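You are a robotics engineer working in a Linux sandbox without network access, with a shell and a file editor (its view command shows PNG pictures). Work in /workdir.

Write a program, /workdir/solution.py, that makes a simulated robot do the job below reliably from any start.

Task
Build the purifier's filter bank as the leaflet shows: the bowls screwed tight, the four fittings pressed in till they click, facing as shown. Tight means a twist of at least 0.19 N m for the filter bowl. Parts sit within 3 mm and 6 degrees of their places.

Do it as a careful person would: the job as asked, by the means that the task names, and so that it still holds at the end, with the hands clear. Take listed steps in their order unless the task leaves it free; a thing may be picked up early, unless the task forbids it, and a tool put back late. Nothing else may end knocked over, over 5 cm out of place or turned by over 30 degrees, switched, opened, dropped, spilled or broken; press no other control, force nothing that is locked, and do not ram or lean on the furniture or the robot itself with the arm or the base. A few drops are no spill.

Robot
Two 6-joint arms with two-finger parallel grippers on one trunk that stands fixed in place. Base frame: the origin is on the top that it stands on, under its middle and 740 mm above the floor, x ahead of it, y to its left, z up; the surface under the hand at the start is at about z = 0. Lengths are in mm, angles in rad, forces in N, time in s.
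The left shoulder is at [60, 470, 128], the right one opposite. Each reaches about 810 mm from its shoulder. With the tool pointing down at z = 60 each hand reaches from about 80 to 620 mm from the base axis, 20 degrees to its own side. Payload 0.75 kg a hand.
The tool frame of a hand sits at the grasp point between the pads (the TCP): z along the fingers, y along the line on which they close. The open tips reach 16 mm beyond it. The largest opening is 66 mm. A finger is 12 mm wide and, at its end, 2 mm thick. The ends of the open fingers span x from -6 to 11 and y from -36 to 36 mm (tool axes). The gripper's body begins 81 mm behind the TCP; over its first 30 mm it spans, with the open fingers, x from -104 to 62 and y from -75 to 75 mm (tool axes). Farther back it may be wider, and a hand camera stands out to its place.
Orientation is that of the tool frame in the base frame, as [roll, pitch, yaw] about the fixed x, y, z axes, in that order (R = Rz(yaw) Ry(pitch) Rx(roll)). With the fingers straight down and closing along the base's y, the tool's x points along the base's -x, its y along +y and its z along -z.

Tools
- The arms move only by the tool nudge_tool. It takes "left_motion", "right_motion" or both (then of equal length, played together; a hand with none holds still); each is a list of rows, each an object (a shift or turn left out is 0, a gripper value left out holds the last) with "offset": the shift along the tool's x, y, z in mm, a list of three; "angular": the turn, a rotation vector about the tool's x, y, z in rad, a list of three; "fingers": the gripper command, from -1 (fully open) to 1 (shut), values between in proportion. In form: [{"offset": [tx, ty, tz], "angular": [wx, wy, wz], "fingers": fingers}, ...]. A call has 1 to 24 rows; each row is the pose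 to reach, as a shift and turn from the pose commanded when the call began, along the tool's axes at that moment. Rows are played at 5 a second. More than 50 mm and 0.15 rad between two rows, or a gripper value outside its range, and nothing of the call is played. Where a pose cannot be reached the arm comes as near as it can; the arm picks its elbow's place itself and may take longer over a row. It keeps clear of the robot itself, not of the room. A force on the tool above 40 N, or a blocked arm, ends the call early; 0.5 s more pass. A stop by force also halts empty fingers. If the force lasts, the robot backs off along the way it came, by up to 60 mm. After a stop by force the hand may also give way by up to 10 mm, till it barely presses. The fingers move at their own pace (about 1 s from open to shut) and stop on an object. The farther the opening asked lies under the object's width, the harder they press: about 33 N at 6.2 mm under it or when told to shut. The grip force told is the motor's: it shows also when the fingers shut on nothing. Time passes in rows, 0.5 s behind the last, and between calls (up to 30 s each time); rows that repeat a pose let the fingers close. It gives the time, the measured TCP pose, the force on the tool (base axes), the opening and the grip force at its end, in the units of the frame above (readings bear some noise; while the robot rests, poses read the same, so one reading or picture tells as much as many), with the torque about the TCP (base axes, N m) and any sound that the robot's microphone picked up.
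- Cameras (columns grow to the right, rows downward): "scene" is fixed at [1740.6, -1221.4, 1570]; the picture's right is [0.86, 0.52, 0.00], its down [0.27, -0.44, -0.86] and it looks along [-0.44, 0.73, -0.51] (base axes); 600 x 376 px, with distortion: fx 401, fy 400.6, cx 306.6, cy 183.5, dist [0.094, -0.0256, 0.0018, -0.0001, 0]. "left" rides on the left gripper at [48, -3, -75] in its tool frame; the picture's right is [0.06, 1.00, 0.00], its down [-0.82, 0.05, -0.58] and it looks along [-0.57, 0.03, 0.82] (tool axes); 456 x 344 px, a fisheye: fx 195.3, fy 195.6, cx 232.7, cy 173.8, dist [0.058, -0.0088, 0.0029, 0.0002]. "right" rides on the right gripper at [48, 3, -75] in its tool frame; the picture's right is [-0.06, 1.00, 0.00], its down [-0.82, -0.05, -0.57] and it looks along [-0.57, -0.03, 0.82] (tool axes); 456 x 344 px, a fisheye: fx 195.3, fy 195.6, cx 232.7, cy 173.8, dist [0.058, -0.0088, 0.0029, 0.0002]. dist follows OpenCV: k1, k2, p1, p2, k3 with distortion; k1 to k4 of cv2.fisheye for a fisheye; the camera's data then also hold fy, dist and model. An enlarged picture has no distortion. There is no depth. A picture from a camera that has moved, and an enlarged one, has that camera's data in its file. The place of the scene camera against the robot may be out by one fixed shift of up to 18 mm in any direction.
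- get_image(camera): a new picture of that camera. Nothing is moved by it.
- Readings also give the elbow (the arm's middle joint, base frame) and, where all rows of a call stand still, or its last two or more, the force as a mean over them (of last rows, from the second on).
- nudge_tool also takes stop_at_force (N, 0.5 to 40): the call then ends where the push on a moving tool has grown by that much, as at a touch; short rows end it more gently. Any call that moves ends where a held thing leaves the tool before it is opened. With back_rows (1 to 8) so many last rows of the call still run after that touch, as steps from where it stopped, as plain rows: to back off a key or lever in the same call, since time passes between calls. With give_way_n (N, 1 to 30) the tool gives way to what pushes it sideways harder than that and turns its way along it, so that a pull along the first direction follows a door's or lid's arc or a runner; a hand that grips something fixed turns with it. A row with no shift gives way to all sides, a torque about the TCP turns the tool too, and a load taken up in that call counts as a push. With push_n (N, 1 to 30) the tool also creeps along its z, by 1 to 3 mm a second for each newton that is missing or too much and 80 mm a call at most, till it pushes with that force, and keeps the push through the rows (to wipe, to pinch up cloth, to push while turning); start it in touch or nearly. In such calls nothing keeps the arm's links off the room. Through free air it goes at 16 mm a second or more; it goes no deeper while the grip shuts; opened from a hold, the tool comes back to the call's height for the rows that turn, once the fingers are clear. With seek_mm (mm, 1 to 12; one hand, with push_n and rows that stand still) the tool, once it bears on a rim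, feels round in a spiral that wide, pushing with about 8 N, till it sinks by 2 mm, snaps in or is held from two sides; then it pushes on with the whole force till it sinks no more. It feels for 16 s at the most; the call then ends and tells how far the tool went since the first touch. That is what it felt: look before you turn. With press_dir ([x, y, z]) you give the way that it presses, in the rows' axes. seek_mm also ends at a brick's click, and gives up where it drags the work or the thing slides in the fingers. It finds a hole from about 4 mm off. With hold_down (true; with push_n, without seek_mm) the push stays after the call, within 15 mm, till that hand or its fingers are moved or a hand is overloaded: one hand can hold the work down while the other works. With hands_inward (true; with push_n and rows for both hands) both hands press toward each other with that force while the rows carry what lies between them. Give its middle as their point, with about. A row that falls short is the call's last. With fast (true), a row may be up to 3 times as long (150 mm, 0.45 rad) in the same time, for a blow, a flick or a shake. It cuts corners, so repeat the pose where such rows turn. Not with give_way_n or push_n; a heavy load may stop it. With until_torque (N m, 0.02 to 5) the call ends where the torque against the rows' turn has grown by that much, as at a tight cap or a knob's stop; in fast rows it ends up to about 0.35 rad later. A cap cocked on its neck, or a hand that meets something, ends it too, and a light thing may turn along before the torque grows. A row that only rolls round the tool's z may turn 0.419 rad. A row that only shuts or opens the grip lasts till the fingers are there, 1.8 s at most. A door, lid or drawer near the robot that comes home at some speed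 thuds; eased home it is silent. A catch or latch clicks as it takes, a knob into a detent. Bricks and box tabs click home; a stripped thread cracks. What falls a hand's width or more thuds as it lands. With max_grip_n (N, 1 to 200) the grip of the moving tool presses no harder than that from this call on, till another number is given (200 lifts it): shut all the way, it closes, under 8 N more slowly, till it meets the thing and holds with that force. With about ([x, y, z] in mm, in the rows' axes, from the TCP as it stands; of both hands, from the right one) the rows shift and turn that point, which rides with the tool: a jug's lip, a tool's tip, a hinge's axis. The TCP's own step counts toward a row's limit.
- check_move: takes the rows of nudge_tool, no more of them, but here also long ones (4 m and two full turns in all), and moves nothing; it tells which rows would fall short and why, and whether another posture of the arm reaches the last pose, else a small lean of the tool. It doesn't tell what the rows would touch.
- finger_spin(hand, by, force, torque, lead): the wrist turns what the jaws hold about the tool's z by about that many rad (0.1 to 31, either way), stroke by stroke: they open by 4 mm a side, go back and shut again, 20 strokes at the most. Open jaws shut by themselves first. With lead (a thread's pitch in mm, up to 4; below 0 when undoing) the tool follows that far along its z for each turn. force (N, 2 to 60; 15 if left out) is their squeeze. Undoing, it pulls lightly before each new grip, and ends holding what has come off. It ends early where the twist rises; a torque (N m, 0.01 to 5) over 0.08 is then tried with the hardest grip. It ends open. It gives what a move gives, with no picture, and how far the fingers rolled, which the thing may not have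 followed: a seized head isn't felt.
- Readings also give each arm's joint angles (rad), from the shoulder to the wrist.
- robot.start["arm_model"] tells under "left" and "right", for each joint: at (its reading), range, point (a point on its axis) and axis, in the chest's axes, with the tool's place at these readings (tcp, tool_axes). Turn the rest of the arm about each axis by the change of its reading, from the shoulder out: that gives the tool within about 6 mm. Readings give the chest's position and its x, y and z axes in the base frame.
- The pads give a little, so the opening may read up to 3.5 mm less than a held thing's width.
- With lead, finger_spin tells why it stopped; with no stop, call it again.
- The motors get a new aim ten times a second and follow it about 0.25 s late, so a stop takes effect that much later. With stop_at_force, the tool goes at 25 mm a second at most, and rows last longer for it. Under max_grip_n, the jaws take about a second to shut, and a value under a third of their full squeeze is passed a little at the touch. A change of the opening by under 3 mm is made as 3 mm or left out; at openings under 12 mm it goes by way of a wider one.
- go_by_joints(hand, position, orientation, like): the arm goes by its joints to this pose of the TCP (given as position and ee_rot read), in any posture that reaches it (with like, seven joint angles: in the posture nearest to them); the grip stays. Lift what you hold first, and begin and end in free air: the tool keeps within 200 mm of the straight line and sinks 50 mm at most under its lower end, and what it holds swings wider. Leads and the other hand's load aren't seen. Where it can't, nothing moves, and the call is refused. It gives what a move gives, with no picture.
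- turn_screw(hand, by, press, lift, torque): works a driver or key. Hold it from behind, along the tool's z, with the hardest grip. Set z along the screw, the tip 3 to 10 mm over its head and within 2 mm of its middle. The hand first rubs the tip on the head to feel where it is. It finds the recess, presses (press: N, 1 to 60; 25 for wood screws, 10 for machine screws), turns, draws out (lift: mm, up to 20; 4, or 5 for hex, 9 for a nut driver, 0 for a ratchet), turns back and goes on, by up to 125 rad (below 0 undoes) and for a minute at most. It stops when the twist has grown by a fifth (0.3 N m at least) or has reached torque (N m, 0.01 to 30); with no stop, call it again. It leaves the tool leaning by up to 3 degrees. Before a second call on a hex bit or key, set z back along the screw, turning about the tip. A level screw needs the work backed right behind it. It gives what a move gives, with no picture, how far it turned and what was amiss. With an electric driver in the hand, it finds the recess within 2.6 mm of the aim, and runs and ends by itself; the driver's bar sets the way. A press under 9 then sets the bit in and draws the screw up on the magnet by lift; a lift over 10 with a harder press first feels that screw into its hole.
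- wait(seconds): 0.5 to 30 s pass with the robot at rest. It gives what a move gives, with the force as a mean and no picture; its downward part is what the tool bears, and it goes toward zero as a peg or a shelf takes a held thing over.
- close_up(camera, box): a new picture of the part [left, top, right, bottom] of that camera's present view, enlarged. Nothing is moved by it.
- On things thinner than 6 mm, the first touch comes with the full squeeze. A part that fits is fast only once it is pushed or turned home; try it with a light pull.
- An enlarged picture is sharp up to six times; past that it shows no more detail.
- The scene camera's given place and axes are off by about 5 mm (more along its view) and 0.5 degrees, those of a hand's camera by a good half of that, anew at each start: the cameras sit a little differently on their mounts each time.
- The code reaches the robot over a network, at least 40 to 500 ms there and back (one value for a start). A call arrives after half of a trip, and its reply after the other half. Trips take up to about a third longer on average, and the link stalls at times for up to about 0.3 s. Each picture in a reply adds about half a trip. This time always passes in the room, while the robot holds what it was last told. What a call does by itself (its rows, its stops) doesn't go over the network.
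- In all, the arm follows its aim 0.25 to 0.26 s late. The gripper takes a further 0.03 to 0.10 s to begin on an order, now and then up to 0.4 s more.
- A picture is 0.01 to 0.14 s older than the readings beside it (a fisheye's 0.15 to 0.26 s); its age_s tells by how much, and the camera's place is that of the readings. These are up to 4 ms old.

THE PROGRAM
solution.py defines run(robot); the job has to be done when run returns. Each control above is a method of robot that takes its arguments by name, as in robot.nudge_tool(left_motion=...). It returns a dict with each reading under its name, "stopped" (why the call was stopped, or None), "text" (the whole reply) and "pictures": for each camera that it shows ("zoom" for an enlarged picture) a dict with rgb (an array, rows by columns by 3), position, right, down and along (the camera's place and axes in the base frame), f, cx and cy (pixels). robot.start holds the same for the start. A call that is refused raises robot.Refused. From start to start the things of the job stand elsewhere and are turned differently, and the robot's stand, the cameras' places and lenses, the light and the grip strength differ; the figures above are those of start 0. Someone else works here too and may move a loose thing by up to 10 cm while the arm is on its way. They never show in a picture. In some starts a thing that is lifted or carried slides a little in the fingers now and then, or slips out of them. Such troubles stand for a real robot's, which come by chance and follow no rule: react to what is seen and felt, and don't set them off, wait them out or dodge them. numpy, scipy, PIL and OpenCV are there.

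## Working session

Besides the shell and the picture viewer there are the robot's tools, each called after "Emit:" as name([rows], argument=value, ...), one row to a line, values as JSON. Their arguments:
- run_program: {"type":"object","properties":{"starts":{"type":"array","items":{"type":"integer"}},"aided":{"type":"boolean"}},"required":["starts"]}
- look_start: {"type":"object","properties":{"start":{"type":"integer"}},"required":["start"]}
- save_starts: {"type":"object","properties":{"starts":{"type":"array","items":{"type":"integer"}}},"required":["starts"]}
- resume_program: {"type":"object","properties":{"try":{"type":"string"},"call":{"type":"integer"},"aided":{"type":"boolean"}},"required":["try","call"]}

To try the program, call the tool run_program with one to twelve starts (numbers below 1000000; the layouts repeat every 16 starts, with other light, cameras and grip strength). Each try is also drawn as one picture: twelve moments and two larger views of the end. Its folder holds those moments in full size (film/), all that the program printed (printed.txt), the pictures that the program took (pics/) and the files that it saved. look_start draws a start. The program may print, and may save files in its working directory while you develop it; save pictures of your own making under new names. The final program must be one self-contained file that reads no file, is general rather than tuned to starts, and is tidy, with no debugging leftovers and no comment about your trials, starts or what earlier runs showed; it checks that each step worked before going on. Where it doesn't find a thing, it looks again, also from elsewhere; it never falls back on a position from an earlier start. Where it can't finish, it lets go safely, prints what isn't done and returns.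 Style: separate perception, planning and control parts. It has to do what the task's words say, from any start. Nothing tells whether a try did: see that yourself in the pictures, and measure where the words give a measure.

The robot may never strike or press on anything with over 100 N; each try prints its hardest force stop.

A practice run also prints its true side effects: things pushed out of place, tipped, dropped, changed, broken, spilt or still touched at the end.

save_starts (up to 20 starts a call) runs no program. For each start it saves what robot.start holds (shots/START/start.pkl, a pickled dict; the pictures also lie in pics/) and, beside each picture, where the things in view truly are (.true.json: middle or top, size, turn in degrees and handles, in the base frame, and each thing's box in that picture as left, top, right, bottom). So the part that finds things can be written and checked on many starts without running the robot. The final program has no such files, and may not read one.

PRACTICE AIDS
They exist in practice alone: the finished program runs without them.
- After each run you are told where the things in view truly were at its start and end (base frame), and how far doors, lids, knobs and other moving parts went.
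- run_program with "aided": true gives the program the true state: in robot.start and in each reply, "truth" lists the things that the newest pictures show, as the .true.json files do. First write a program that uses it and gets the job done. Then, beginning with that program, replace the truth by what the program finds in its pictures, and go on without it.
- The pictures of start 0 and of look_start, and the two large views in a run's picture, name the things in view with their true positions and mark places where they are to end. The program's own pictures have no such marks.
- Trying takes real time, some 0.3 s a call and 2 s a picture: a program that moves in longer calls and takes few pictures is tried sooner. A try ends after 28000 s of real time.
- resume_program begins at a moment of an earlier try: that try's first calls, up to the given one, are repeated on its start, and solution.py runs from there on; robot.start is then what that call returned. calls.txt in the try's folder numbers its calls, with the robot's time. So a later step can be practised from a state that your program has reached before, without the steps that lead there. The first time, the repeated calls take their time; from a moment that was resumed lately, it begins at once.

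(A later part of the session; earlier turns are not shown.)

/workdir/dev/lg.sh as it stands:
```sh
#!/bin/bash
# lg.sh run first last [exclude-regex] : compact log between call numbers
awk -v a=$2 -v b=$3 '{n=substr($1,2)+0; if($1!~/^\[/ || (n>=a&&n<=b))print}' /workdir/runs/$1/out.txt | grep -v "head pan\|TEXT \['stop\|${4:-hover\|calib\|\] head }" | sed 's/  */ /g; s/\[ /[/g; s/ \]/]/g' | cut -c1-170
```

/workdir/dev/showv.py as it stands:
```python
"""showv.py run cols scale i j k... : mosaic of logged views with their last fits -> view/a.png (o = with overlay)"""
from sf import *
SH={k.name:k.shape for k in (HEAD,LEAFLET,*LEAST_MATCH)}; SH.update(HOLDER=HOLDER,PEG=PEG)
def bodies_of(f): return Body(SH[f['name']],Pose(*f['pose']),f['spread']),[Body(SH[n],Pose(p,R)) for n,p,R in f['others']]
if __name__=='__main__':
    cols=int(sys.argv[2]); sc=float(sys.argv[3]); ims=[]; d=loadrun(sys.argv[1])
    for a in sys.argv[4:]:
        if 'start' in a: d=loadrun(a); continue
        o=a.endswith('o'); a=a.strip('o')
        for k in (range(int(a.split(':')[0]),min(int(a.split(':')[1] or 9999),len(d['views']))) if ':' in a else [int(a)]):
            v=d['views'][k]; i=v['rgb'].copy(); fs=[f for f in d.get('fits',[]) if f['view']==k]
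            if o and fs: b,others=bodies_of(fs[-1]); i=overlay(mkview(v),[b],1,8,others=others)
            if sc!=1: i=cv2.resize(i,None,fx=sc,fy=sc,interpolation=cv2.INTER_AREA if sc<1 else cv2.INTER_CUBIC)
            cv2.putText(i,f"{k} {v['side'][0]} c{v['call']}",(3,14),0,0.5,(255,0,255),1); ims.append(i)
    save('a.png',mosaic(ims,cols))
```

```bash
cd /workdir && bash dev/lg.sh 027_start45 144 174 'calib' | cut -c1-130; cd dev; python3 showv.py 027_start45 3 0.75 48:54
```

```text
[144 264s] fit pressure gauge 50 0 138 0.67 [-0.2 -0.5 0.1 0.4 0.2 0.7] match 0.32
[144 264s] fit pressure gauge 50 1 138 0.7 [-0.4 -0.2 -0.2 1.1 0.6 0.5] match 0.31
[144 264s] seated pressure gauge 50 (([-0.2, -0.5, 27.]), ([0.2, -0.4]), 'yaw', 16.7)
[144 264s] === STEP core tube -82.0 True
[144 264s] MOVE 0.7 left [441. 266. 4.] -> (-17.0, -82.0) hd/lean [-60, 35]
[146 270s] fit core tube 51 0 106 0.73 [-0.6 -0.8 0.9 0.4 -0. -0.] match 0.56
[146 270s] loose core tube 51 [-0.6 -0.8 0.9 0.4 -0. -0.]
[148 272s] fit core tube 52 0 101 0.72 [2.2 -4.4 -1.4 -0.2 -0.1 -0.] match 0.55
[148 272s] loose core tube 52 [2.2 -4.4 -1.4 -0.2 -0.1 -0.]
[152 278s] at grasp [0.6 -0.3 0.]
[153 279s] gripped 16.2 33.5 [0.5 0. -0.4]
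[155 281s] fit core tube 53 0 87 0.68 [0.9 -1.2 0.7 -0.6 -0.2 -0.1] match 0.52
[155 281s] fit core tube 53 1 92 0.63 [-1.8 4.4 1. 1.8 1. -0.] match 0.56
[155 281s] load core tube 53 [-1.6 0.2 0.3 0.2 -0.6 -0.]
[157 285s] fit core tube 54 0 92 0.71 [-2.7 5.6 0.1 2.9 1.4 0.1] match 0.55
[157 285s] load core tube 54 [5.1 0.5 -3.6 -0.2 3.2 0.1]
[158 285s] head 55 118 0.58 [0.5 0.2 0.5 -0. 0. 0.]
[160 287s] fit core tube 56 0 88 0.6 [0.8 -1.4 0.3 -1.3 -0.7 -0.] match 0.53
[160 287s] fit core tube 56 1 84 0.67 [6.6 -11.4 -0.6 -5. -2.6 -0.4] match 0.46
[160 287s] load core tube 56 [-10.1 0. 8.4 0.4 -5.7 0.2]
[161 287s] head 57 118 0.51 [0.1 -0.1 0. 0. -0. 0.1]
[162 290s] hover 7 [-0.8 -0.8 7.8]
[163 291s] hover 4 [0.7 -0.7 6.]
[164 292s] hover 3 [0.3 -0.5 4.1]
[165 294s] TRY core tube 0 1.2 [0.3 -0.6 -6.1] F [1.3, -1.4, 0.9]
[166 296s] push 0.0 [0.4 -0.5 25.8] lag -0.1 aside [0. 0.] F [-1.5, 1.6, 0.7] 16.2 
[167 297s] push 0.0 [0.6 0.4 23.9] lag 0.9 aside [-0.2 0.3] F [-3.3, 4.3, 2.9] 16.2 
[168 299s] push 0.3 [0.6 0.9 24.] lag 2.1 aside [-0.5 0.1] F [0.4, -1.8, -1.3] 16.2 
[169 300s] push 6.3 [0.3 -0.1 23.8] lag 1.8 aside [-0.8 -0.4] F [4.5, -5.6, 7.7] 16.2 
[173 304s] head 58 172 0.64 [-0.1 0.1 0.2 0.1 0.1 -0.]
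[174 304s] fit core tube 59 0 110 0.48 [-0.6 -0.5 -1.4 0.1 0.6 -0.] match 0.19
[174 304s] fit core tube 59 1 110 0.49 [-0.5 -0. -0. -7.2 -3.9 0.] match 0.47
[174 304s] seated core tube 59 (([-0.6, -0.5, 23.6]), ([0.6, -0.1]), 'yaw', -60.0)
[174 304s] === STEP core tube 0.0 True
[174 304s] MOVE 0.1 left [447. 346. 4.] -> (-17.0, 0.0) hd/lean [-30, 25]
```

```bash
cd /workdir/dev; python3 showv.py 027_start45 3 0.8 52o 53o 54o 56o 59o 56
```

```text
(no output)
```

View /workdir/view/a.png

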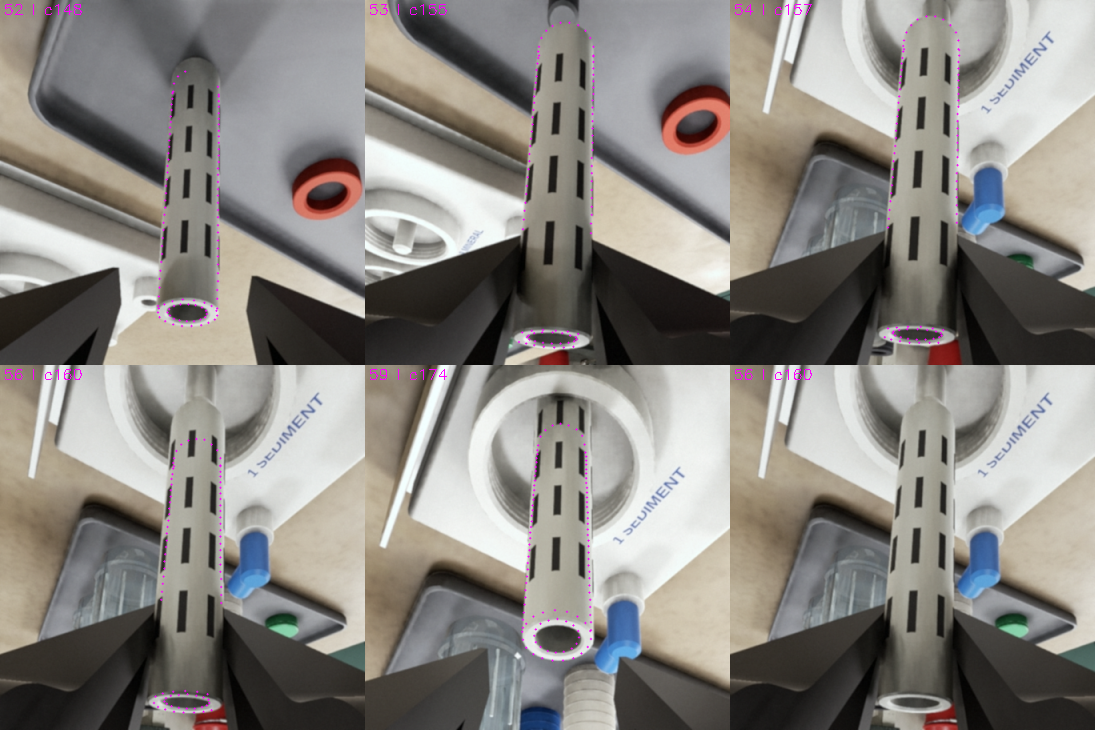

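```bash
cd /workdir; wc -l src/*; ls dev; cat dev/opt.py; ls runs | tail -14
```

```text
    19 src/00_head.py
   149 src/10_geometry.py
   155 src/20_shapes.py
    91 src/22_hand.py
   249 src/24_things.py
   219 src/30_vision.py
   189 src/35_search.py
    76 src/40_calibration.py
   152 src/45_tracking.py
   230 src/50_control.py
   352 src/60_planning.py
   217 src/70_scout.py
   392 src/80_skills.py
   146 src/90_job.py
  2636 total
__pycache__
ba.py
base.py
bowl_loads.pkl
c1.py
c2.py
calls.py
ct.py
dry.py
e1.py
e2.py
e3.py
e4.py
e5.py
e6.py
e7.py
e8.py
ed.py
fake.py
fitstats.py
lg.sh
lib.py
o1.txt
o2.txt
opt.py
recorder.py
seals.py
sealtilt.py
setup.py
sf.py
showv.py
sm.sh
t1.py
t10.py
t11.py
t12.py
t13.py
t14.py
t15.py
t16.py
t17.py
t18.py
t19.py
t2.py
t20.py
t21.py
t22.py
t23.py
t24.py
t25.py
t26.py
t27.py
t28.py
t29.py
t3.py
t30.py
t31.py
t32.py
t33.py
t34.py
t35.py
t36.py
t37.py
t4.py
t40.py
t41.py
t42.py
t43.py
t44.py
t45.py
t5.py
t6.py
t7.py
t8.py
t9.py
tr.sh
truth.py
tv.py
vis0.py
why.py
world0.pkl
world1.pkl
world11.pkl
world13.pkl
world14.pkl
world15.pkl
world2.pkl
world3.pkl
world5.pkl
world6.pkl
world7.pkl
world9.pkl
x_bowl.py
x_end.py
x_seal.py
OPT.update(MAX_TIME=2200)
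025_start46
025_start47
027_start32
027_start45
027_start46
027_start53
027_start54
027_start55
027_start57
027_start58
027_start59
027_start63
027_start65
027_start67
```

```bash
cd /workdir; cat src/80_skills.py
```

```text
# ======================================================================================
# Skills: handling
# ======================================================================================

NEAR = 30.0          # how far a hand stands back for its last look before a grasp


def close_in(arm, tool, short):
    """From where the fingers are just clear of a part, goes on till some way short of a grasp."""
    arm.settle(backed(tool, NEAR), backed(tool, NEAR).p, 2.0)
    arm.move(backed(tool, short), speed=70, rest=2)


def is_engaged(kind, z):
    """Whether a part whose foot is at some height over its seat may hold fast enough to lift the head."""
    return kind is not BOWL and z < kind.entries[-1] - 2


class Descent:
    """Takes a part down the upright over a seat. Heights and offsets are those of the part's foot."""

    STEP = 15.0
    FIRM = 6.0       # how much more force than made a part slide shows that it goes no farther
    STRAIN = 27.0    # the reading in N that keeps well short of a stop by force, at which the arm backs off

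    def __init__(self, scout, arm, load, seat, pose):
        self.scout, self.arm, self.load, self.seat, self.kind = scout, arm, load, seat, load.part.kind
        self.place = upright((*seat, 0), (scout.world.head.inverse() @ pose).yaw)
        self.frame, self.aside = scout.world.head @ self.place, np.zeros(3)

    def look(self):
        if self.arm.load:
            self.scout.check_load(self.arm)
        self.frame = self.scout.see_head(self.arm, self.seat) @ self.place

    def tool(self, z, aside=(0, 0, 0)):
        return self.frame @ Pose(np.add(Z * z, aside)) @ self.load.hold.inverse()

    @property
    def point(self):
        return self.arm.tool.at(self.load.hold.p)

    @property
    def foot(self):
        return self.frame.local(self.point)

    @property
    def strained(self):
        return self.arm.reading("wrist_force")[2] > self.STRAIN

    def line_up(self, entry):
        """Brings the foot close over the place at which it enters."""
        self.arm.move(self.tool(entry + HOVER - 3), speed=60, rest=2)
        self.look()
        for z in (7, 4, 3, 3):
            self.arm.move(self.tool(entry + z), speed=40)
            note('  hover', z, self.foot - Z * entry)  #dev
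            if z < 7 and np.linalg.norm(self.foot[:2]) < 0.7:
                return

    def thread(self, entry):
        """Lowers the part till its foot has passed a height. Where it is held up, it feels round."""
        for attempt in range(5):
            self.line_up(entry)
            self.arm.move(self.tool(entry - 7), speed=25, free=False)
            for radius in (1.2, 2.2, 3.2, None):
                note('  TRY', self.kind.name, attempt, radius, self.foot - Z * entry, 'F', self.arm.reading('wrist_force'))  #dev
                if self.foot[2] < entry - 2.8:
                    return
                if radius:
                    ring = [*circle(np.zeros(3), Z, radius, 8), np.zeros(3)]
                    self.arm.press([self.tool(entry - 4, aside) for aside in ring], self.point, 2.0)
            self.arm.move(self.tool(entry + HOVER, self.foot * [1, 1, 0]), speed=50, free=False)
        raise Trouble(f"the {self.kind.name} does not go onto its seat")

    def lower(self, z):
        self.arm.move(self.tool(z), speed=50, free=False)
        note('  low', z, self.foot, 'F', self.arm.reading('wrist_force'))  #dev

    def shove(self, goal, force, step=STEP):
        """Presses one step on toward a height. Tells whether the part stuck, and the force by which it lags."""
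        start = self.foot[2]
        end = max(start - step, min(goal, start) - 2)
        with suppress(Stopped):
            self.arm.press([self.tool(z, self.aside) for z in np.linspace(start, end, 4)[1:]], self.point, force)
        foot = self.foot
        note('  push', round(force, 1), foot, 'lag', round(foot[2] - end, 1), 'aside', self.aside[:2], 'F', self.arm.reading('wrist_force'), self.arm.opening, self.arm.link.sounds)  #dev
        self.aside = np.clip(self.aside - 0.5 * foot * [1, 1, 0], -4, 4)
        return start - foot[2] < 1.2, self.arm.hardness(self.point) * (foot[2] - end)

    def slide(self, goal, force, most):
        """Takes a tight part down to a height, or till it sticks under the most force that it may get."""
        lag = np.inf
        while self.foot[2] > goal + 1:
            stuck, lag = self.shove(goal, force, self.STEP if lag < 3 else self.STEP / 2)
            if stuck and (force > most - 1 or self.strained):
                return
            force = np.clip(force + max(lag, 3 if stuck else -3) * (not self.strained), 0, most)

    def push(self, goal, most):
        """Takes the foot down to a height, pressing the harder the more it lags, till it clicks or
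        stands up to a firm press. Tells whether it got there."""
        force, enough = 0.0, self.FIRM
        self.arm.link.sounds = ""
        while self.foot[2] > goal - 8:
            stuck, lag = self.shove(goal, force)
            if self.kind.clicks and self.arm.link.sounds:
                return True
            there = self.foot[2] < goal + 2 and not self.kind.clicks
            if stuck and (force > most - 1 or there and (force > enough - 1 or self.strained)):
                return there
            enough = enough if stuck else force + self.FIRM
            force = np.clip(force + max(lag, self.FIRM if stuck else -self.FIRM), 0, most)
        return False


class Screwing:
    """Screws a bowl down stroke by stroke. The hand presses on it all the while, which keeps the
    loose head from turning along till the bowl is well tight. Twists are in N m."""

    PRESS = 9.0
    FREE_RUN = 800 * DEG   # how far a bowl surely turns before it meets its seat
    RISING, TIGHT = 0.17, 0.38
    PAD_MOMENT = 0.33      # the most that the pads bear across the bowl, which a leaning wrist feels too

    def __init__(self, scout, part, arm, grasp, first, last):
        self.scout, self.part, self.arm, self.grasp, self.first, self.last = scout, part, arm, grasp, first, last
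        self.head, self.yaw = scout.world.head, first
        self.doubt = self.PAD_MOMENT * np.tan(lean_of(grasp.tool))

    @property
    def height(self):
        return max(THREAD_START - PITCH * self.part.turned / (2 * np.pi), BOWL.home)

    def tool(self, yaw, sink=0.0):
        return self.head @ upright((*self.part.seat, self.height - sink), yaw) @ self.grasp.tool

    def swing(self, yaw, sink=0.0):
        """The poses by which the hand goes round to a yaw."""
        yaws, self.yaw = np.linspace(self.yaw, yaw, int(abs(yaw - self.yaw) / 0.13) + 2)[1:], yaw
        return [self.tool(step, sink) for step in yaws]

    def take_hold(self):
        arm = self.arm
        arm.follow([arm.model.readings(tool) for tool in self.swing(self.first)], rest=2)
        self.head = self.scout.see_head(arm, self.part.seat)
        arm.settle(self.tool(self.first), self.tool(self.first).p, 1.0)
        arm.grip(0)
        if not arm.grips(self.grasp.width):
            raise Trouble("the filter bowl is not between the fingers")

    def stroke(self):
        """Turns on for one stroke, by small steps near the seat. Tells whether the bowl is tight,
        as shown by the twist or by the head, which begins to turn along."""
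        arm, part, head_yaws = self.arm, self.part, []
        log = []  #dev
        while self.yaw > self.last + 0.01:
            free = 0.0 if arm.twist > self.RISING + self.doubt else self.FREE_RUN - part.turned
            step = min(np.clip(free, 5 * DEG, 37 * DEG), self.yaw - self.last)
            part.turned += step
            arm.press(self.swing(self.yaw - step, 1.0), arm.tool.p, self.PRESS)
            log.append(round(arm.twist, 2))  #dev
            if not arm.grips(self.grasp.width):
                raise Trouble("the filter bowl has slipped from the fingers")
            twist = arm.twist
            head_yaws = head_yaws + [self.scout.see_head(arm, part.seat).yaw] if twist > self.RISING else []
            if twist > self.TIGHT + self.doubt or head_yaws and wrap(head_yaws[0] - head_yaws[-1]) > 2.5 * DEG:
                note('  tight', round(part.turned / DEG), log, np.array(head_yaws) / DEG)  #dev
                return True
        note('  turned', round(part.turned / DEG), log, arm.opening, 'head', self.scout.world.head.p[:2], round(self.scout.world.head.yaw / DEG, 1))  #dev
        return False

    def run(self):
        """Tells whether the bowl got tight."""
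        arm, part, tight = self.arm, self.part, False
        self.scout.go(arm, backed(self.tool(self.first)), FULL_OPENING)
        self.head = self.scout.see_head(arm, part.seat)
        arm.move(backed(self.tool(self.first), NEAR), speed=70)
        close_in(arm, self.tool(self.first), 0)
        while not tight and part.turned < 2 * self.FREE_RUN:
            self.take_hold()
            tight = self.stroke()
            part.pose = upright((*part.seat, self.height))
            arm.relax()
            arm.grip(FULL_OPENING)
        arm.move(backed(arm.tool), speed=80, rest=2, free=False)
        return tight


class Fitter:
    """Picks parts up, puts them in place, tightens bowls and slides the head."""

    def __init__(self, scout):
        self.scout, self.world, self.planner = scout, scout.world, scout.planner

    def carry(self, move):
        """Takes a part to its target. One that is on its target's seat already is only set right there."""
        arm, source = move.arm, self.planner.stand_of(move.part)
        self.take(move, source)
        if source.seat and source.seat == move.target.seat and is_engaged(move.part.kind, move.pose.p[2]):
            stand, pose = self.planner.landing(arm, [move.target]) or (move.target, move.target.poses[0])
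            descent = Descent(self.scout, arm, arm.load, stand.seat, pose)
            descent.look()
            self.leave_on_seat(descent, stand)
        else:
            arm.move(arm.tool.shifted(Z * source.rise), speed=60, rest=2, free=False)
            self.scout.check_load(arm)
            self.deliver(arm, move.target)

    def take(self, move, stand):
        arm, part, grasp = move.arm, move.part, move.grasp
        self.world.set(part, move.pose, part.seat)

        def tool():
            return self.world.pose_of(part) @ grasp.tool

        self.scout.go(arm, backed(tool()), opened(grasp.width, stand))
        self.scout.watch(arm, part)
        arm.move(backed(tool(), NEAR), speed=70, rest=2)
        self.scout.watch(arm, part)
        close_in(arm, tool(), 3)
        arm.settle(tool(), tool().p, 1.2)
        note('  at grasp', tool().twist_to(arm.tool)[:3])  #dev
        arm.grip(0)
        note('  gripped', arm.opening, arm.reading('finger_force'), tool().twist_to(arm.tool)[:3])  #dev
        if not arm.grips(grasp.width):
            arm.grip(opened(grasp.width, stand))
            raise Trouble(f"the {part.kind.name} is not between the fingers")
        hold = arm.tool.inverse() @ self.world.pose_of(part)
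        middle = hold.at(grasp.tool.p)
        squared = turn_vector(turn_between(hold.R @ grasp.tool.R[:, 1], Y))
        arm.load = Load(part, hold.turned_about(middle, squared).shifted(-middle * Y), grasp.width)
        self.world.lose(part, arm.tool.p)

    def deliver(self, arm, target):
        """Puts an arm's load on a target, or on a station if it is held so that it cannot get there."""
        part = arm.load.part
        landing = self.planner.landing(arm, [target]) or self.planner.landing(arm, self.planner.stations(part))
        if not landing:
            self.lay_down(arm)
            raise Trouble(f"the {part.kind.name} was held askew")
        stand, pose = landing
        self.scout.go(arm, pose.shifted(Z * stand.rise) @ arm.load.hold.inverse())
        if stand.seat:
            descent = Descent(self.scout, arm, arm.load, stand.seat, pose)
            descent.look()
            if part.kind is SEAL:
                descent.line_up(TUBE_TOP)
            for entry in part.kind.entries if part.kind is not SEAL else ():
                descent.thread(entry)
            self.leave_on_seat(descent, stand)
        else:
            self.scout.check_load(arm)
            arm.move(*[pose.shifted(Z * z) @ arm.load.hold.inverse() for z in (20, 6)], speed=50)
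            arm.move(pose.shifted(-2 * Z) @ arm.load.hold.inverse(), speed=25, free=False)
            self.let_go(arm, stand, pose)
            self.scout.confirm(arm, part)

    def leave_on_seat(self, descent, stand):
        """Takes a part down as far as it goes in the hand, lets go, and checks where it is."""
        arm, kind, part, home = descent.arm, descent.kind, descent.load.part, False
        if kind is SEAL:
            descent.slide(PERCH - 1.5, 0.0, 10.0)
        elif kind is BOWL or kind.clicks and not stand.final:
            descent.lower(LOOSE - 1)
        elif kind.clicks:
            descent.lower(descent.foot[2])
            home = part.clicked = part.clicked or descent.push(kind.home, kind.push)
        else:
            home = descent.push(kind.home, kind.push) and arm.grips(descent.load.width) and stand.final
        self.let_go(arm, stand, self.world.head @ descent.place.shifted(Z * (kind.home if home else descent.foot[2])))
        if home:
            self.scout.examine(arm, part)
            part.accept(2.5)
        else:
            self.scout.confirm(arm, part)

    def push_down(self, move):
        """Takes a seal down its tube, by its rim or with the fingertips on it."""
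        arm, part, kind, width = move.arm, move.part, move.part.kind, move.grasp.width
        descent, z = Descent(self.scout, arm, Load(part, move.grasp.tool.inverse(), width), part.seat, move.pose), part.pose.p[2]
        by_rim = move.grasp in SEAL_SLIDES
        self.scout.go(arm, descent.tool(TUBE_TOP + HOVER + 4), width + 8 * by_rim)
        descent.look()
        descent.line_up(z + 7 * by_rim)
        if by_rim:
            self.grip_squarely(descent, z)
            descent.slide(SLID, 6.0, 22.0)
        else:
            descent.push(kind.home, kind.push)
        part.pose = descent.place.shifted(Z * max(descent.foot[2], kind.home))
        arm.relax()
        arm.grip(width + 2.5)
        arm.move(*clear_of(kind, arm.tool), speed=80, rest=2, free=False)
        self.scout.confirm(arm, part)
        part.accept(1.3)

    def grip_squarely(self, descent, z):
        """Grips a seal on its tube, and sets it level if it is wedged askew. About the jaws' line
        the hand turns to or from a pose that leans more; across it, only well above the collar."""
        arm, load, tool = descent.arm, descent.load, descent.tool(z)
        middle, jaws = descent.frame.at(Z * z + SEAL.middle), tool.R[:, 1]
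        slant = turn_vector(turn_between(Z, self.world.pose_of(load.part).axis))
        slant *= np.linalg.norm(slant) > 5 * DEG
        pitch = slant @ jaws
        first = tool.turned_about(middle, jaws * min(pitch, 0) + (slant - pitch * jaws) * (z > COLLAR_TOP + 8))
        second = tool.turned_about(middle, jaws * min(-pitch, 0))
        arm.move(first, speed=30)
        arm.settle(first, middle, 0.9)
        arm.grip(0)
        note('  gripped', arm.opening, descent.foot - Z * z, 'slant', round(pitch / DEG), round(np.linalg.norm(slant) / DEG))  #dev
        if slant.any():
            arm.move(second, speed=40, free=False)
            load.hold = second.inverse() @ descent.frame @ Pose(Z * z)

    def let_go(self, arm, stand, pose):
        load = arm.load
        arm.relax()
        arm.grip(opened(load.width, stand))
        arm.load = None
        self.world.set(load.part, pose, stand.seat)
        arm.move(*clear_of(load.part.kind, arm.tool), speed=80, rest=2, free=False)

    def lay_down(self, arm):
        """Lowers a load just as it is held onto free table in front of the head, and lets go."""
        load = arm.load
        pose = arm.tool @ load.hold
        skin = pose.at(load.part.kind.shape.skin)
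        step = self.world.head.at((125, arm.sign * 70, 0)) - [*skin.mean(0)[:2], skin[:, 2].min()]
        tool = within_reach(arm, arm.tool.shifted(step))
        points, _ = hand_points(round(arm.opening))
        tool = tool.shifted(Z * max(0.0, 2 - tool.at(points)[:, 2].min()))
        self.scout.go(arm, tool.shifted(Z * 45))
        arm.move(tool, speed=40, free=False)
        self.let_go(arm, Stand([]), tool @ load.hold)
        self.world.lose(load.part, tool.p)

    def tighten(self, part):
        stroke = self.planner.stroke(part)
        if not stroke:
            raise Cramped("neither hand can turn the filter bowl")
        note('stroke', stroke[0].side, round(lean_of(stroke[1].tool) / DEG), round((stroke[2] - stroke[3]) / DEG))  #dev
        if not Screwing(self.scout, part, *stroke).run():
            part.turned = 0.0
            self.scout.confirm(stroke[0], part)
            raise Trouble("the filter bowl turns without getting tight")
        self.scout.examine(stroke[0], part)
        part.accept(5.0 if part.turned > Screwing.FREE_RUN else 2.5)

    # -- shifting the head ---------------------------------------------------------------

    def slide_head(self, goal):
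        """Slides the head to a pose, with the fingers of both hands astride it."""
        forks = dict(zip(self.scout.arms, self.planner.forks(goal) or ()))
        if not forks:
            raise Hopeless("the hands have no room to slide the filter head")
        note('forks', [(fork.width, fork.tool.p.round(), round(lean_of(fork.tool) / DEG)) for fork in forks.values()])  #dev
        for arm, fork in forks.items():
            self.scout.transfer(arm, backed(self.world.head @ fork.tool), fork.width)
        for arm, fork in forks.items():
            tool = self.scout.see_head(arm, (0, arm.sign * 80)) @ fork.tool
            arm.move(backed(tool, 30), speed=70)
            arm.settle(backed(tool, 30), tool.p, 1.5)
            arm.move(tool, speed=50)
        ends = {arm: goal @ fork.tool for arm, fork in forks.items()}
        slack = {arm: goal.R[:, 0] * np.clip((end.p - arm.tool.p) @ goal.R[:, 0], -6, 6) for arm, end in ends.items()}
        move_together({arm: end.shifted(slack[arm]) for arm, end in ends.items()}, 40)
        self.world.head = goal
        move_together(ends, 40)
        move_together({arm: backed(end) for arm, end in ends.items()}, 70)
        self.scout.see_head(self.scout.arms[0], (0, 80))

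    # -- getting out of trouble ----------------------------------------------------------

    def back_out(self, arm):
        """Takes a hand clear of what it is at, noting a load that has slipped out."""
        load = arm.load
        if load and not arm.grips(load.width):
            self.world.lose(load.part, arm.tool.p)
            arm.load = load = None
        if load:
            kind, pose = load.part.kind, arm.tool @ load.hold
            foot, seat = self.world.head.local(pose.p), self.world.seat_under(pose.p, 7)
            clear = max(kind.entries) + HOVER if np.all(np.abs(foot[:2]) < (70, 150)) else 40
            if seat and is_engaged(kind, foot[2]):
                self.let_go(arm, Stand([], seat=seat), pose)
            elif foot[2] < clear:
                arm.move(arm.tool.shifted(Z * (clear - foot[2])), speed=50, free=False)
        elif self.planner.room().hand_clearance(arm.tool, arm.opening) < 10 or arm.tool.p[2] < 60:
            if arm.reading("finger_force") > 5:
                arm.grip(arm.opening + 12)
            arm.move(backed(arm.tool), speed=60, free=False)
```

```bash
cd /workdir; cat src/24_things.py src/45_tracking.py
```

```text
# --------------------------------------------------------------------------------------
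# The head, the leaflet and the parts
# --------------------------------------------------------------------------------------

# The head's frame has its origin on the table, x toward the ports and y from IN to OUT.
SOCKETS = [(-17.0, y) for y in (-82.0, 0.0, 82.0)]
PORTS = [(46.1, y) for y in (-123.0, -41.0, 41.0, 123.0)]
DECK, COLLAR_TOP, PEG_TOP, PORT_TOP = 24.0, 40.0, 47.0, 38.2
CARTRIDGE_TOP, TUBE_TOP, CAP_TOP = 113.3, 121.0, 127.0
WALL_X, WALL_TOP = -66.5, 47.0
TRAY_TOP, TRAY_RIM, HOLDER_FLOOR = 4.0, 13.0, 6.0
LOOSE = 31.0   # the height of the foot of a fitting or bowl that stands loosely on its seat
PERCH = 117.5  # that of a seal that has just been set onto its tube
SLID = 34.0    # that of a seal that has been slid down as far as the fingers go beside it
THREAD_START, PITCH = 32.5, 3.0
DIAL = np.array([8.3, 0.0, 42.0])


def head_shape():
    shape = Shape(spots=[(x, y, DECK) for x in (20, 55) for y in (-82, 0, 82)])
    shape.line((62.5, -135, DECK), (62.5, 135, DECK))
    shape.block((-66, 66), (-150, 150), (0, DECK)).block((WALL_X - 2, WALL_X + 2), (-150, 150), (0, WALL_TOP))
    for xy in SOCKETS:
        shape.rim(COLLAR_TOP, 32.8, xy).rim(COLLAR_TOP, 27.55, xy).pillar(DECK, COLLAR_TOP, 32.8, xy)
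        shape.rim(PEG_TOP, 3.75, xy).wall(38, 44, 5.54, xy).solid(DECK, PEG_TOP - 1.5, 5.5, xy)
    for xy in PORTS:
        shape.rim(PORT_TOP, 4.87, xy).rim(PORT_TOP, 10.35, xy).solid(DECK, PORT_TOP, 10.35, xy)
    return shape


def leaflet_shape():
    """A board that leans back from its front edge, which is the frame's y axis, over a flat base."""
    board = np.array([[0, -210, 1], [0, 210, 1], [-133, 210, 269], [-133, -210, 269]], float)
    back = np.array([[-193, -210, 1], [-193, 210, 1]], float)
    shape = Shape(blocks=[np.vstack([board, back])], spots=list(0.93 * board + 0.07 * board.mean(0)), spacing=14.0)
    for a, b in zip([*board, *back], [*np.roll(board, 1, axis=0), *board[:2]]):
        shape.line(a, b)
    return shape


def sleeve(height, radius, bore, chamfer):
    """A hollow cylinder whose bore is chamfered at both ends."""
    shape = Shape().wall(1, height - 1, radius).solid(chamfer + 0.3, height - chamfer - 0.3, radius - 0.1)
    return shape.rim(0.5, radius).rim(height - 0.5, radius).rim(chamfer, bore).rim(height - chamfer, bore)


def bowl_shape():
    shape = Shape().rim(0, 25.6).wall(1, 15, 25.6).rim(15, 29).rim(19, 29).wall(72, 107, 26.1)
    shape.grain = [point for z in (27, 40, 53, 66) for point in circle(Z * z, Z, 22, 7)]
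    shape.spots = [point for z in (33, 70, 102) for point in circle(Z * z, Z, 20, 6)]
    return shape.rim(108, 26.1).rim(112, 22.2).solid(1, 107, 25.4).solid(15.3, 18.7, 28.8).pillar(0, 111, 26)


def stem():
    return Shape(spacing=3.0).drum((0, 0, 1), (0, 0, 12), 4.4)


def elbow_shape():
    """An elbow whose branch points along x."""
    shape = stem().drum((0, 0, 12.7), (0, 0, 36), 8.0).rim(38, 6.0).drum((21.4, 0, 29), (23.1, 0, 29), 6.05)
    root, end = np.array([[4.0, 0, 29], [20.5, 0, 29]])
    shape.rims += [(end, X, 7.5), (end + 2.6 * X, X, 2.9)]
    shape.walls.append((root, end, 7.5))
    shape.solids.append((root, end - 0.3 * X, 7.4))
    return shape


def gauge_shape():
    """A gauge whose dial faces along x."""
    shape = stem().drum((-6.7, 0, 42), DIAL, 19.0).solid(12, 24, 6.4)
    shape.rims.append((np.array([-8.8, 0, 42]), X, 17.05))
    return shape


@dataclass(eq=False)
class Kind:
    """A kind of thing. A part's frame has its origin at the middle of its foot, z up."""

    name: str
    shape: Shape
    colour: str
    height: float = 0.0
    radius: float = 100.0
    grasps: list = ()
    entries: tuple = ()      # the heights at which its foot passes onto or into something
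    home: float = 0.0        # the height of its foot in its seat
    push: float = 0.0        # the most force in N with which it is pressed home
    facing: float = None     # the yaw that it has in its seat, unless it is round
    clicks: bool = False
    reversible: bool = False

    @property
    def middle(self):
        return Z * self.height / 2

    def alike(self, pose):
        """The poses that cannot be told from this one."""
        ends = [pose]
        if self.reversible and pose.axis[2] < 0.7:
            ends.append(pose @ Pose(2 * self.middle, turn(X * np.pi)))
        yaws = np.arange(-180, 180, 10) * DEG if self.facing is None else [0.0]
        return [end @ upright((0, 0, 0), yaw) for end in ends for yaw in yaws]

    def faces_right(self, pose, tolerance=25 * DEG):
        return self.facing is None or abs(wrap(pose.yaw - self.facing)) < tolerance

    def lying(self, level):
        """The poses in which it can lie along x on a level surface, its middle over the origin."""
        rolls = [0.0] if self.facing is None else [self.facing, self.facing + np.pi]
        return [Pose((-self.height / 2, 0, level + self.radius), turn(Y * np.pi / 2) @ turn(Z * roll))
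                for roll in rolls if self.height > 2 * self.radius]


STEEP, SLANTED = (5, 15, 25, 33, 40), (5, 15, 25, 35, 45, 55)


def long_grasps(height, width, top, lying_pad):
    """Grasps near the top of a long part, and across its middle for when it lies."""
    return (grasps((0, 0, top), width, [0], SLANTED + (-25, -45), 4.0)
            + grasps((0, 0, 0.45 * height), width, [0], (-90, 90, -105, 105), lying_pad, cost=-3.0))


def cartridge(name, colour):
    return Kind(f"{name} cartridge", sleeve(79, 19, 9.75, 1.55), colour, 79, 19, long_grasps(79, 38, 64, 2.0),
                (TUBE_TOP,), 34.3, 25.0, reversible=True)


def fitting(name, shape, colour, height, radius, ways, facing):
    return Kind(name, shape, colour, height, radius, ways, (PORT_TOP,), 26.0, 34.0, facing, clicks=True)


# To slide the head, the open fingers straddle its back wall, or its outer bowls once these are tight.
WALL_FORKS = [grasp for y, skew in product((-138, -122, -108, 108, 122, 138), (0, -15, 15))
              for grasp in grasps((WALL_X, y, 40), 15, [skew - 90 * np.sign(y)], (-25, -10, 5, 15, 25, 35), 8.0,
                                  cost=abs(skew) / 30)]
BOWL_FORKS = [grasp for (x, y), skew in product(SOCKETS[::2], (0, 15, 30))
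              for grasp in grasps((x, y, 120), 63, [(skew - 90) * np.sign(y)], (5, 15, 25, 35, 45), 6.0, cost=skew / 30)]
ELBOW_GRASPS = (grasps((1, 0, 29), 16, (0, 180), (-40, -25, -10) + SLANTED, 6.0, 16.5)
                + grasps((7.5, 0, 29), 31, (-90, 90), (-45, 15, 45), 9.0, 16.5, 2.0))
GAUGE_GRASPS = (grasps((0, 0, 45), 17, (-90, 90), (-40, -25, -10) + SLANTED, 6.0)
                + grasps((0, 0, 42), 38, (0, 180), (-45, -10) + SLANTED[:-1], 9.0, cost=0.3)
                + rim_grasps((0, 0, 42), 38, (90, 100, 110, 120), (15, 25, 35, 45, 50), 9.5, 0.6))
STOPPER_GRASPS = grasps((0, 0, 24), 18, [0], SLANTED + (40, 50, -15, -40, -45, -50), 8.0, 16.5)
# A seal is carried by its wall. It is tight on its tube: it is slid down by its rim, which
# keeps it square, and pressed home with the fingertips.
SEAL_GRASPS = [grasp for y, lean in product((-12.1, 12.1), STEEP)
               for grasp in grasps((0.11 * lean, y, 7), 7.8, [0], [lean], above=4.3)]
SEAL_SLIDES, SEAL_PRESSES = corner_grasps((-4.5, 0, -1.5), 32), corner_grasps((0.8, 0, 9.3), 23)

HEAD = Kind("filter head", head_shape(), "white")
LEAFLET = Kind("leaflet", leaflet_shape(), "white")
HOLDER, PEG = Shape().drum((0, 0, -2), (0, 0, 12.3), 9.0), Shape().solid(0, 22, 5.5)
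TUBE = Kind("core tube", sleeve(96, 8.9, 5.85, 0.8), "grey", 96, 9, long_grasps(96, 18, 80, 9.0),
            (PEG_TOP,), 25.0, 15.0, reversible=True)
SEAL = Kind("rubber seal", sleeve(9.3, 16, 9.6, 1.35), "red", 9.3, 16, SEAL_GRASPS,
            (TUBE_TOP,), 25.0, 34.0, reversible=True)
SEDIMENT, CARBON, MINERAL = cartridge("sediment", "white"), cartridge("carbon", "black"), cartridge("mineral", "blue")
CAP = Kind("end cap", Shape().drum((0, 0, 0.3), (0, 0, 12.75), 17).rim(14, 15.8), "green", 14, 17,
           grasps((0, 0, 9), 34, [0], STEEP, above=3.5), (TUBE_TOP,), CARTRIDGE_TOP, 25.0)
BOWL = Kind("filter bowl", bowl_shape(), "clear", 112, 26, long_grasps(112, 53, 96, 2.0),
            (CAP_TOP, CARTRIDGE_TOP, COLLAR_TOP), 25.0)
INLET = fitting("blue inlet elbow", elbow_shape(), "blue", 38, 8, ELBOW_GRASPS, -np.pi / 2)
OUTLET = fitting("yellow outlet elbow", elbow_shape(), "yellow", 38, 8, ELBOW_GRASPS, np.pi / 2)
GAUGE = fitting("pressure gauge", gauge_shape(), "black", 61, 8.5, GAUGE_GRASPS, 0.0)
STOPPER = fitting("red stopper", stem().drum((0, 0, 12), (0, 0, 28.7), 9.0).rim(30, 7.8), "red", 30, 9,
                  STOPPER_GRASPS, None)

TRAYS = [(TUBE, SEAL, INLET, OUTLET, GAUGE, STOPPER), (SEDIMENT, CARBON, MINERAL, CAP, BOWL)]   # left, right
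# The leaflet's steps. Within a step the seat that is farthest from the parts' tray comes first.
STEPS = ([(TUBE, xy) for xy in SOCKETS] + [(SEAL, xy) for xy in SOCKETS]
         + list(zip((MINERAL, CARBON, SEDIMENT), SOCKETS[::-1]))
         + [(CAP, xy) for xy in SOCKETS[::-1]] + [(BOWL, xy) for xy in SOCKETS[::-1]]
         + [(INLET, PORTS[0]), (OUTLET, PORTS[3]), (GAUGE, PORTS[1]), (STOPPER, PORTS[2])])


@dataclass(eq=False)
class Part:
    """One part. Its pose is in the base frame while it is loose, in the head's while it is on
    a seat, and None while it is held or not found; then it is likely to be near some point. It is
    done once it was felt and seen to be home."""

    kind: Kind
    pose: Pose = None
    seat: tuple = None
    done: bool = False
    near: np.ndarray = None
    clicked: bool = False    # a fitting was heard to click home
    turned: float = 0.0      # how far a bowl has been screwed down

    def accept(self, tolerance):
        """Counts it as done if it faces the right way and is no more than so far over its home."""
        self.done = self.pose.p[2] < self.kind.home + tolerance and self.kind.faces_right(self.pose, 4 * DEG)
        if self.done:
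            self.pose = upright((*self.seat, self.kind.home), self.pose.yaw)


@dataclass
class Load:
    """A held part, its pose in the tool's frame, and its width between the jaws."""

    part: Part
    hold: Pose
    width: float


class World:
    """Where everything is believed to be."""

    def __init__(self):
        self.head, self.leaflet = None, None
        self.parts = [Part(kind) for kind, _ in STEPS]
        self.holders = []     # the pegs and holders on the trays
        self.clearings = []   # the middles of the trays

    def pose_of(self, part):
        return self.head @ part.pose if part.seat else part.pose

    def set(self, part, pose, seat=None):
        part.pose, part.seat = self.head.inverse() @ pose if seat else pose, seat

    @staticmethod
    def lose(part, near):
        part.pose, part.seat, part.done, part.near, part.turned = None, None, False, near, 0.0

    def seat_under(self, point, reach):
        return next((seat for seat in SOCKETS + PORTS if np.linalg.norm(self.head.local(point)[:2] - seat) < reach), None)

    def part_on(self, seat, kind):
        return next((part for part in self.parts if part.seat == seat and part.kind is kind), None)

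    def is_done(self, kind, seat):
        return any(part.done for part in self.parts if part.seat == seat and part.kind is kind)

    def body_of(self, part):
        return Body(part.kind.shape, self.pose_of(part))

    def part_bodies(self, but=None):
        return [self.body_of(part) for part in self.parts if part.pose and part is not but] + self.holders

    def fixtures(self):
        return [Body(kind.shape, pose) for kind, pose in ((HEAD, self.head), (LEAFLET, self.leaflet)) if pose]

    def bodies(self, but=None):
        return self.fixtures() + self.part_bodies(but)

    def with_head_at(self, pose):
        moved = copy(self)
        moved.head = pose
        return moved
# --------------------------------------------------------------------------------------
# Keeping the world up to date
# --------------------------------------------------------------------------------------

# The match from which on a search believes in a thing, in the order in which they are searched for.
LEAST_MATCH = {SEAL: 0.45, OUTLET: 0.14, INLET: 0.12, STOPPER: 0.3, CAP: 0.35, MINERAL: 0.38, CARBON: 0.38,
               TUBE: 0.38, GAUGE: 0.28, SEDIMENT: 0.4, BOWL: 0.2}
# The share of its edges from which on a part counts as seen, if not the usual one, and as beyond doubt.
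LEAST_SHARE, SURE_SHARE = {BOWL: 0.33, INLET: 0.56, OUTLET: 0.56, SEAL: 0.5}, 0.68
LEAFLET_AREA = [[200, -220], [440, 220]]


def rests(kind, as_laid_out):
    """The ways in which a kind of part may rest: as on its tray, or in any way."""
    turned = 20 if as_laid_out else 80 if kind is GAUGE else 180
    yaws = [0] if kind.facing is None else kind.facing / DEG + np.arange(-turned, turned + 1, 20)
    found = [Rest(Pose(Z * (HOLDER_FLOOR if kind.clicks else TRAY_TOP)), np.array(yaws) * DEG)]
    if kind is BOWL or not as_laid_out:
        yaws = np.arange(0, 180 if kind.reversible else 360, 9 if kind.height > 70 else 20) * DEG
        found += [Rest(pose, yaws, 5.0 if kind.height > 70 else 3.5) for pose in kind.lying(TRAY_TOP / 2)]
    return found


def is_met(fit, share, count=20):
    return fit.count >= count and fit.share >= share


def shown(view, kind, pose):
    """How well a view bears out, by colour and edges, that a kind of thing has a pose."""
    return float(match([Clues(view)], kind, pose, np.zeros((1, 3)), 0.6)[0])


def is_seen(view, kind, body, fit):
    return is_met(fit, LEAST_SHARE.get(kind, 0.4), 12) and shown(view, kind, body.pose) > (0.08 if kind is BOWL else 0.18)


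def dial_first(view, pose):
    """A gauge's pose, turned round if a view shows its black back in the place of its white dial, or the reverse."""
    eye = pose.local(view.pose.p) - DIAL * Z
    pixels = view.pixels(pose.at(circle(DIAL * [np.sign(eye[0]), 1, 1], X, 8, 20)))
    if abs(eye[0]) - DIAL[0] < 0.15 * np.linalg.norm(eye) or not view.shows(pixels).all():
        return pose
    level = np.median(view.sample(view.rgb, pixels[None])[0].min(1)) / np.percentile(view.rgb.max(2), 75)
    return pose @ upright((0, 0, 0), np.pi) if (level < 0.35 if eye[0] > 0 else level > 0.72) else pose


def likeliest(view, kind, guesses, others=()):
    """The pose of a part that a view bears out best, or None. The first guess has the benefit of
    the doubt, and the others are tried only while none fits well."""
    best = (0.0, None)
    for rank, body in enumerate(guesses):
        prior = body.pose  #dev
        fit = locate(view, body, others)
        note('  fit', kind.name, view.index, rank, fit.count, round(fit.share, 2), prior.twist_to(body.pose) * [1, 1, 1, 57, 57, 57], 'match', round(shown(view, kind, body.pose), 2)) if rank < 2 else None  #dev
        if is_seen(view, kind, body, fit):
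            best = max(best, (fit.share - 0.05 * (rank > 0), body.pose), key=lambda pair: pair[0])
        if best[0] > SURE_SHARE:
            break
    return best[1]


class Tracker:
    """Brings the world up to date from views."""

    def __init__(self, world):
        self.world = world
        self.phantoms = []   # things that a search took for parts, and a close look did not

    def find_leaflet(self, views):
        clues = [Clues(view, self.world.bodies()) for view in views]
        found = search(clues, LEAFLET, [Rest(Pose(), np.arange(-30, 31, 4) * DEG, 9.0)], LEAFLET_AREA, least=0.3)
        note('leaflet', [(round(s, 2), p.p, round(p.yaw / DEG)) for s, p in found])  #dev
        self.world.leaflet = found[0][1] if found else None

    def find_parts(self, views, parts, area, as_laid_out):
        """Searches an area for missing parts."""
        clues = [Clues(view, self.world.bodies() + self.phantoms) for view in views]
        for kind, least in LEAST_MATCH.items():
            wanted = [part for part in parts if part.kind is kind]
            found = search(clues, kind, rests(kind, as_laid_out), area, len(wanted), least) if wanted else []
            if wanted: note('found', kind.name, len(wanted), [(round(s, 2), p.p.round(), round(p.axis[2], 1)) for s, p in found])  #dev
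            for part, (_, pose) in zip(wanted, found):
                self.world.set(part, pose)

    def note_trays(self):
        """Takes the trays' pegs, holders and middles from the parts as they are laid out."""
        world = self.world
        standing = [part for part in world.parts if part.pose and part.pose.axis[2] > 0.7]
        world.holders = [Body(HOLDER if part.kind.clicks else PEG, part.pose) for part in standing
                         if part.kind.clicks or part.kind is TUBE]
        rows = [[part.pose.p for part in standing if part.kind in kinds] for kinds in ((SEAL,), (SEDIMENT, CARBON, MINERAL))]
        world.clearings = [np.median(row, axis=0) for row in rows if row]

    def follow_head(self, view, load=None):
        """The head's pose as a view has it, which takes in the errors that the arm has there, or None.
        Where little of it shows, that has to fit the better."""
        world = self.world
        others = world.part_bodies() + ([Body(load.part.kind.shape, view.tool @ load.hold)] if load else [])
        count = len(visible_edges(view, Body(HEAD.shape, world.head), others)[0])
        for shift, yaw in ((3, 0.015), (12, 0.08)) if count >= 45 else ((1.5, 0.007),):
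            body = uncertain(HEAD.shape, world.head, shift, shift, 1, 0.004, 0.004, yaw)
            fit = locate(view, body, others)
            note('head', view.index, fit.count, round(fit.share, 2), world.head.twist_to(body.pose) * [1, 1, 1, 57, 57, 57])  #dev
            if is_met(fit, 0.42, 40) or is_met(fit, 0.58, 12):
                world.head = upright(body.pose.p * [1, 1, 0], body.pose.yaw)
                return body.pose
        return world.head if count < 14 else None

    def follow_loose(self, view, part):
        """Whether a part that rests on a tray or the table is still about where it was."""
        kind, lies = part.kind, part.pose.axis[2] < 0.7
        tilt, yaw = (0.02, 0.1) if lies else (0.01, 0.0 if kind.facing is None else 0.15)
        body = uncertain(kind.shape, part.pose, 4, 4, 1.5, tilt, tilt, yaw, frame=Pose(part.pose.at(kind.middle)))
        pose = likeliest(view, kind, [body], self.world.bodies(part))
        note('loose', kind.name, view.index, pose and part.pose.twist_to(pose) * [1, 1, 1, 57, 57, 57])  #dev
        if pose:
            pose = dial_first(view, pose) if kind is GAUGE else pose
            self.world.set(part, pose if lies else upright(pose.p, pose.yaw))
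        return bool(pose)

    def follow_seated(self, view, head, part, anywhere=False):
        """Whether a part is on its seat of the head as this arm sees that. It may sit askew, a fitting
        may have turned, and if so told it may be stuck anywhere on its way down."""
        kind, z = part.kind, part.pose.p[2]
        ways = [(z, 0, 0.015, 2.5), (z, 0, 0.1, 4)]
        if kind.facing is not None:
            ways += [(z, yaw, 0.015, 2.5) for yaw in sorted(range(-160, 181, 20), key=abs)[1:9 if kind is GAUGE else None]]
        if anywhere:
            ways += [(height, 0, 0.1, 4) for height in np.arange(kind.home, kind.entries[0], 12)]
        spin = 0.0 if kind.facing is None else 0.12
        guesses = (uncertain(kind.shape, head @ upright((*part.seat, height), part.pose.yaw + yaw * DEG),
                             0.6 + 6 * tilt, 0.6 + 6 * tilt, rise, tilt, tilt, spin) for height, yaw, tilt, rise in ways)
        others = [other for other in self.world.with_head_at(head).bodies(part) if kind is not BOWL or other.shape is HEAD.shape]
        pose = likeliest(view, kind, guesses, others)
        if pose:
            part.pose = head.inverse() @ pose
        note('seated', kind.name, view.index, pose and (part.pose.p - [*part.seat, 0], part.pose.axis[:2] * 57, 'yaw', round(part.pose.yaw / DEG, 1)))  #dev
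        return bool(pose)

    def follow_load(self, view, load):
        """Whether a held part is in the hand, and how it lies there."""
        kind, spin = load.part.kind, 0.02 if load.part.kind.facing is None else 0.05
        guesses = (uncertain(kind.shape, view.tool @ load.hold, 2.5 * scale, 0.6, 2.5 * scale, 0.02, 0.06 * scale, spin * scale,
                             frame=view.tool @ Pose(Z * 5)) for scale in (0.7, 3))
        pose = likeliest(view, kind, guesses)
        hold = pose and view.tool.inverse() @ pose
        note('load', kind.name, view.index, pose and load.hold.twist_to(hold) * [1, 1, 1, 57, 57, 57])  #dev
        if hold and any(kind.shape.contains(hold.local(point), 8) for point in PADS):
            load.hold = hold
            return True
        return False
```

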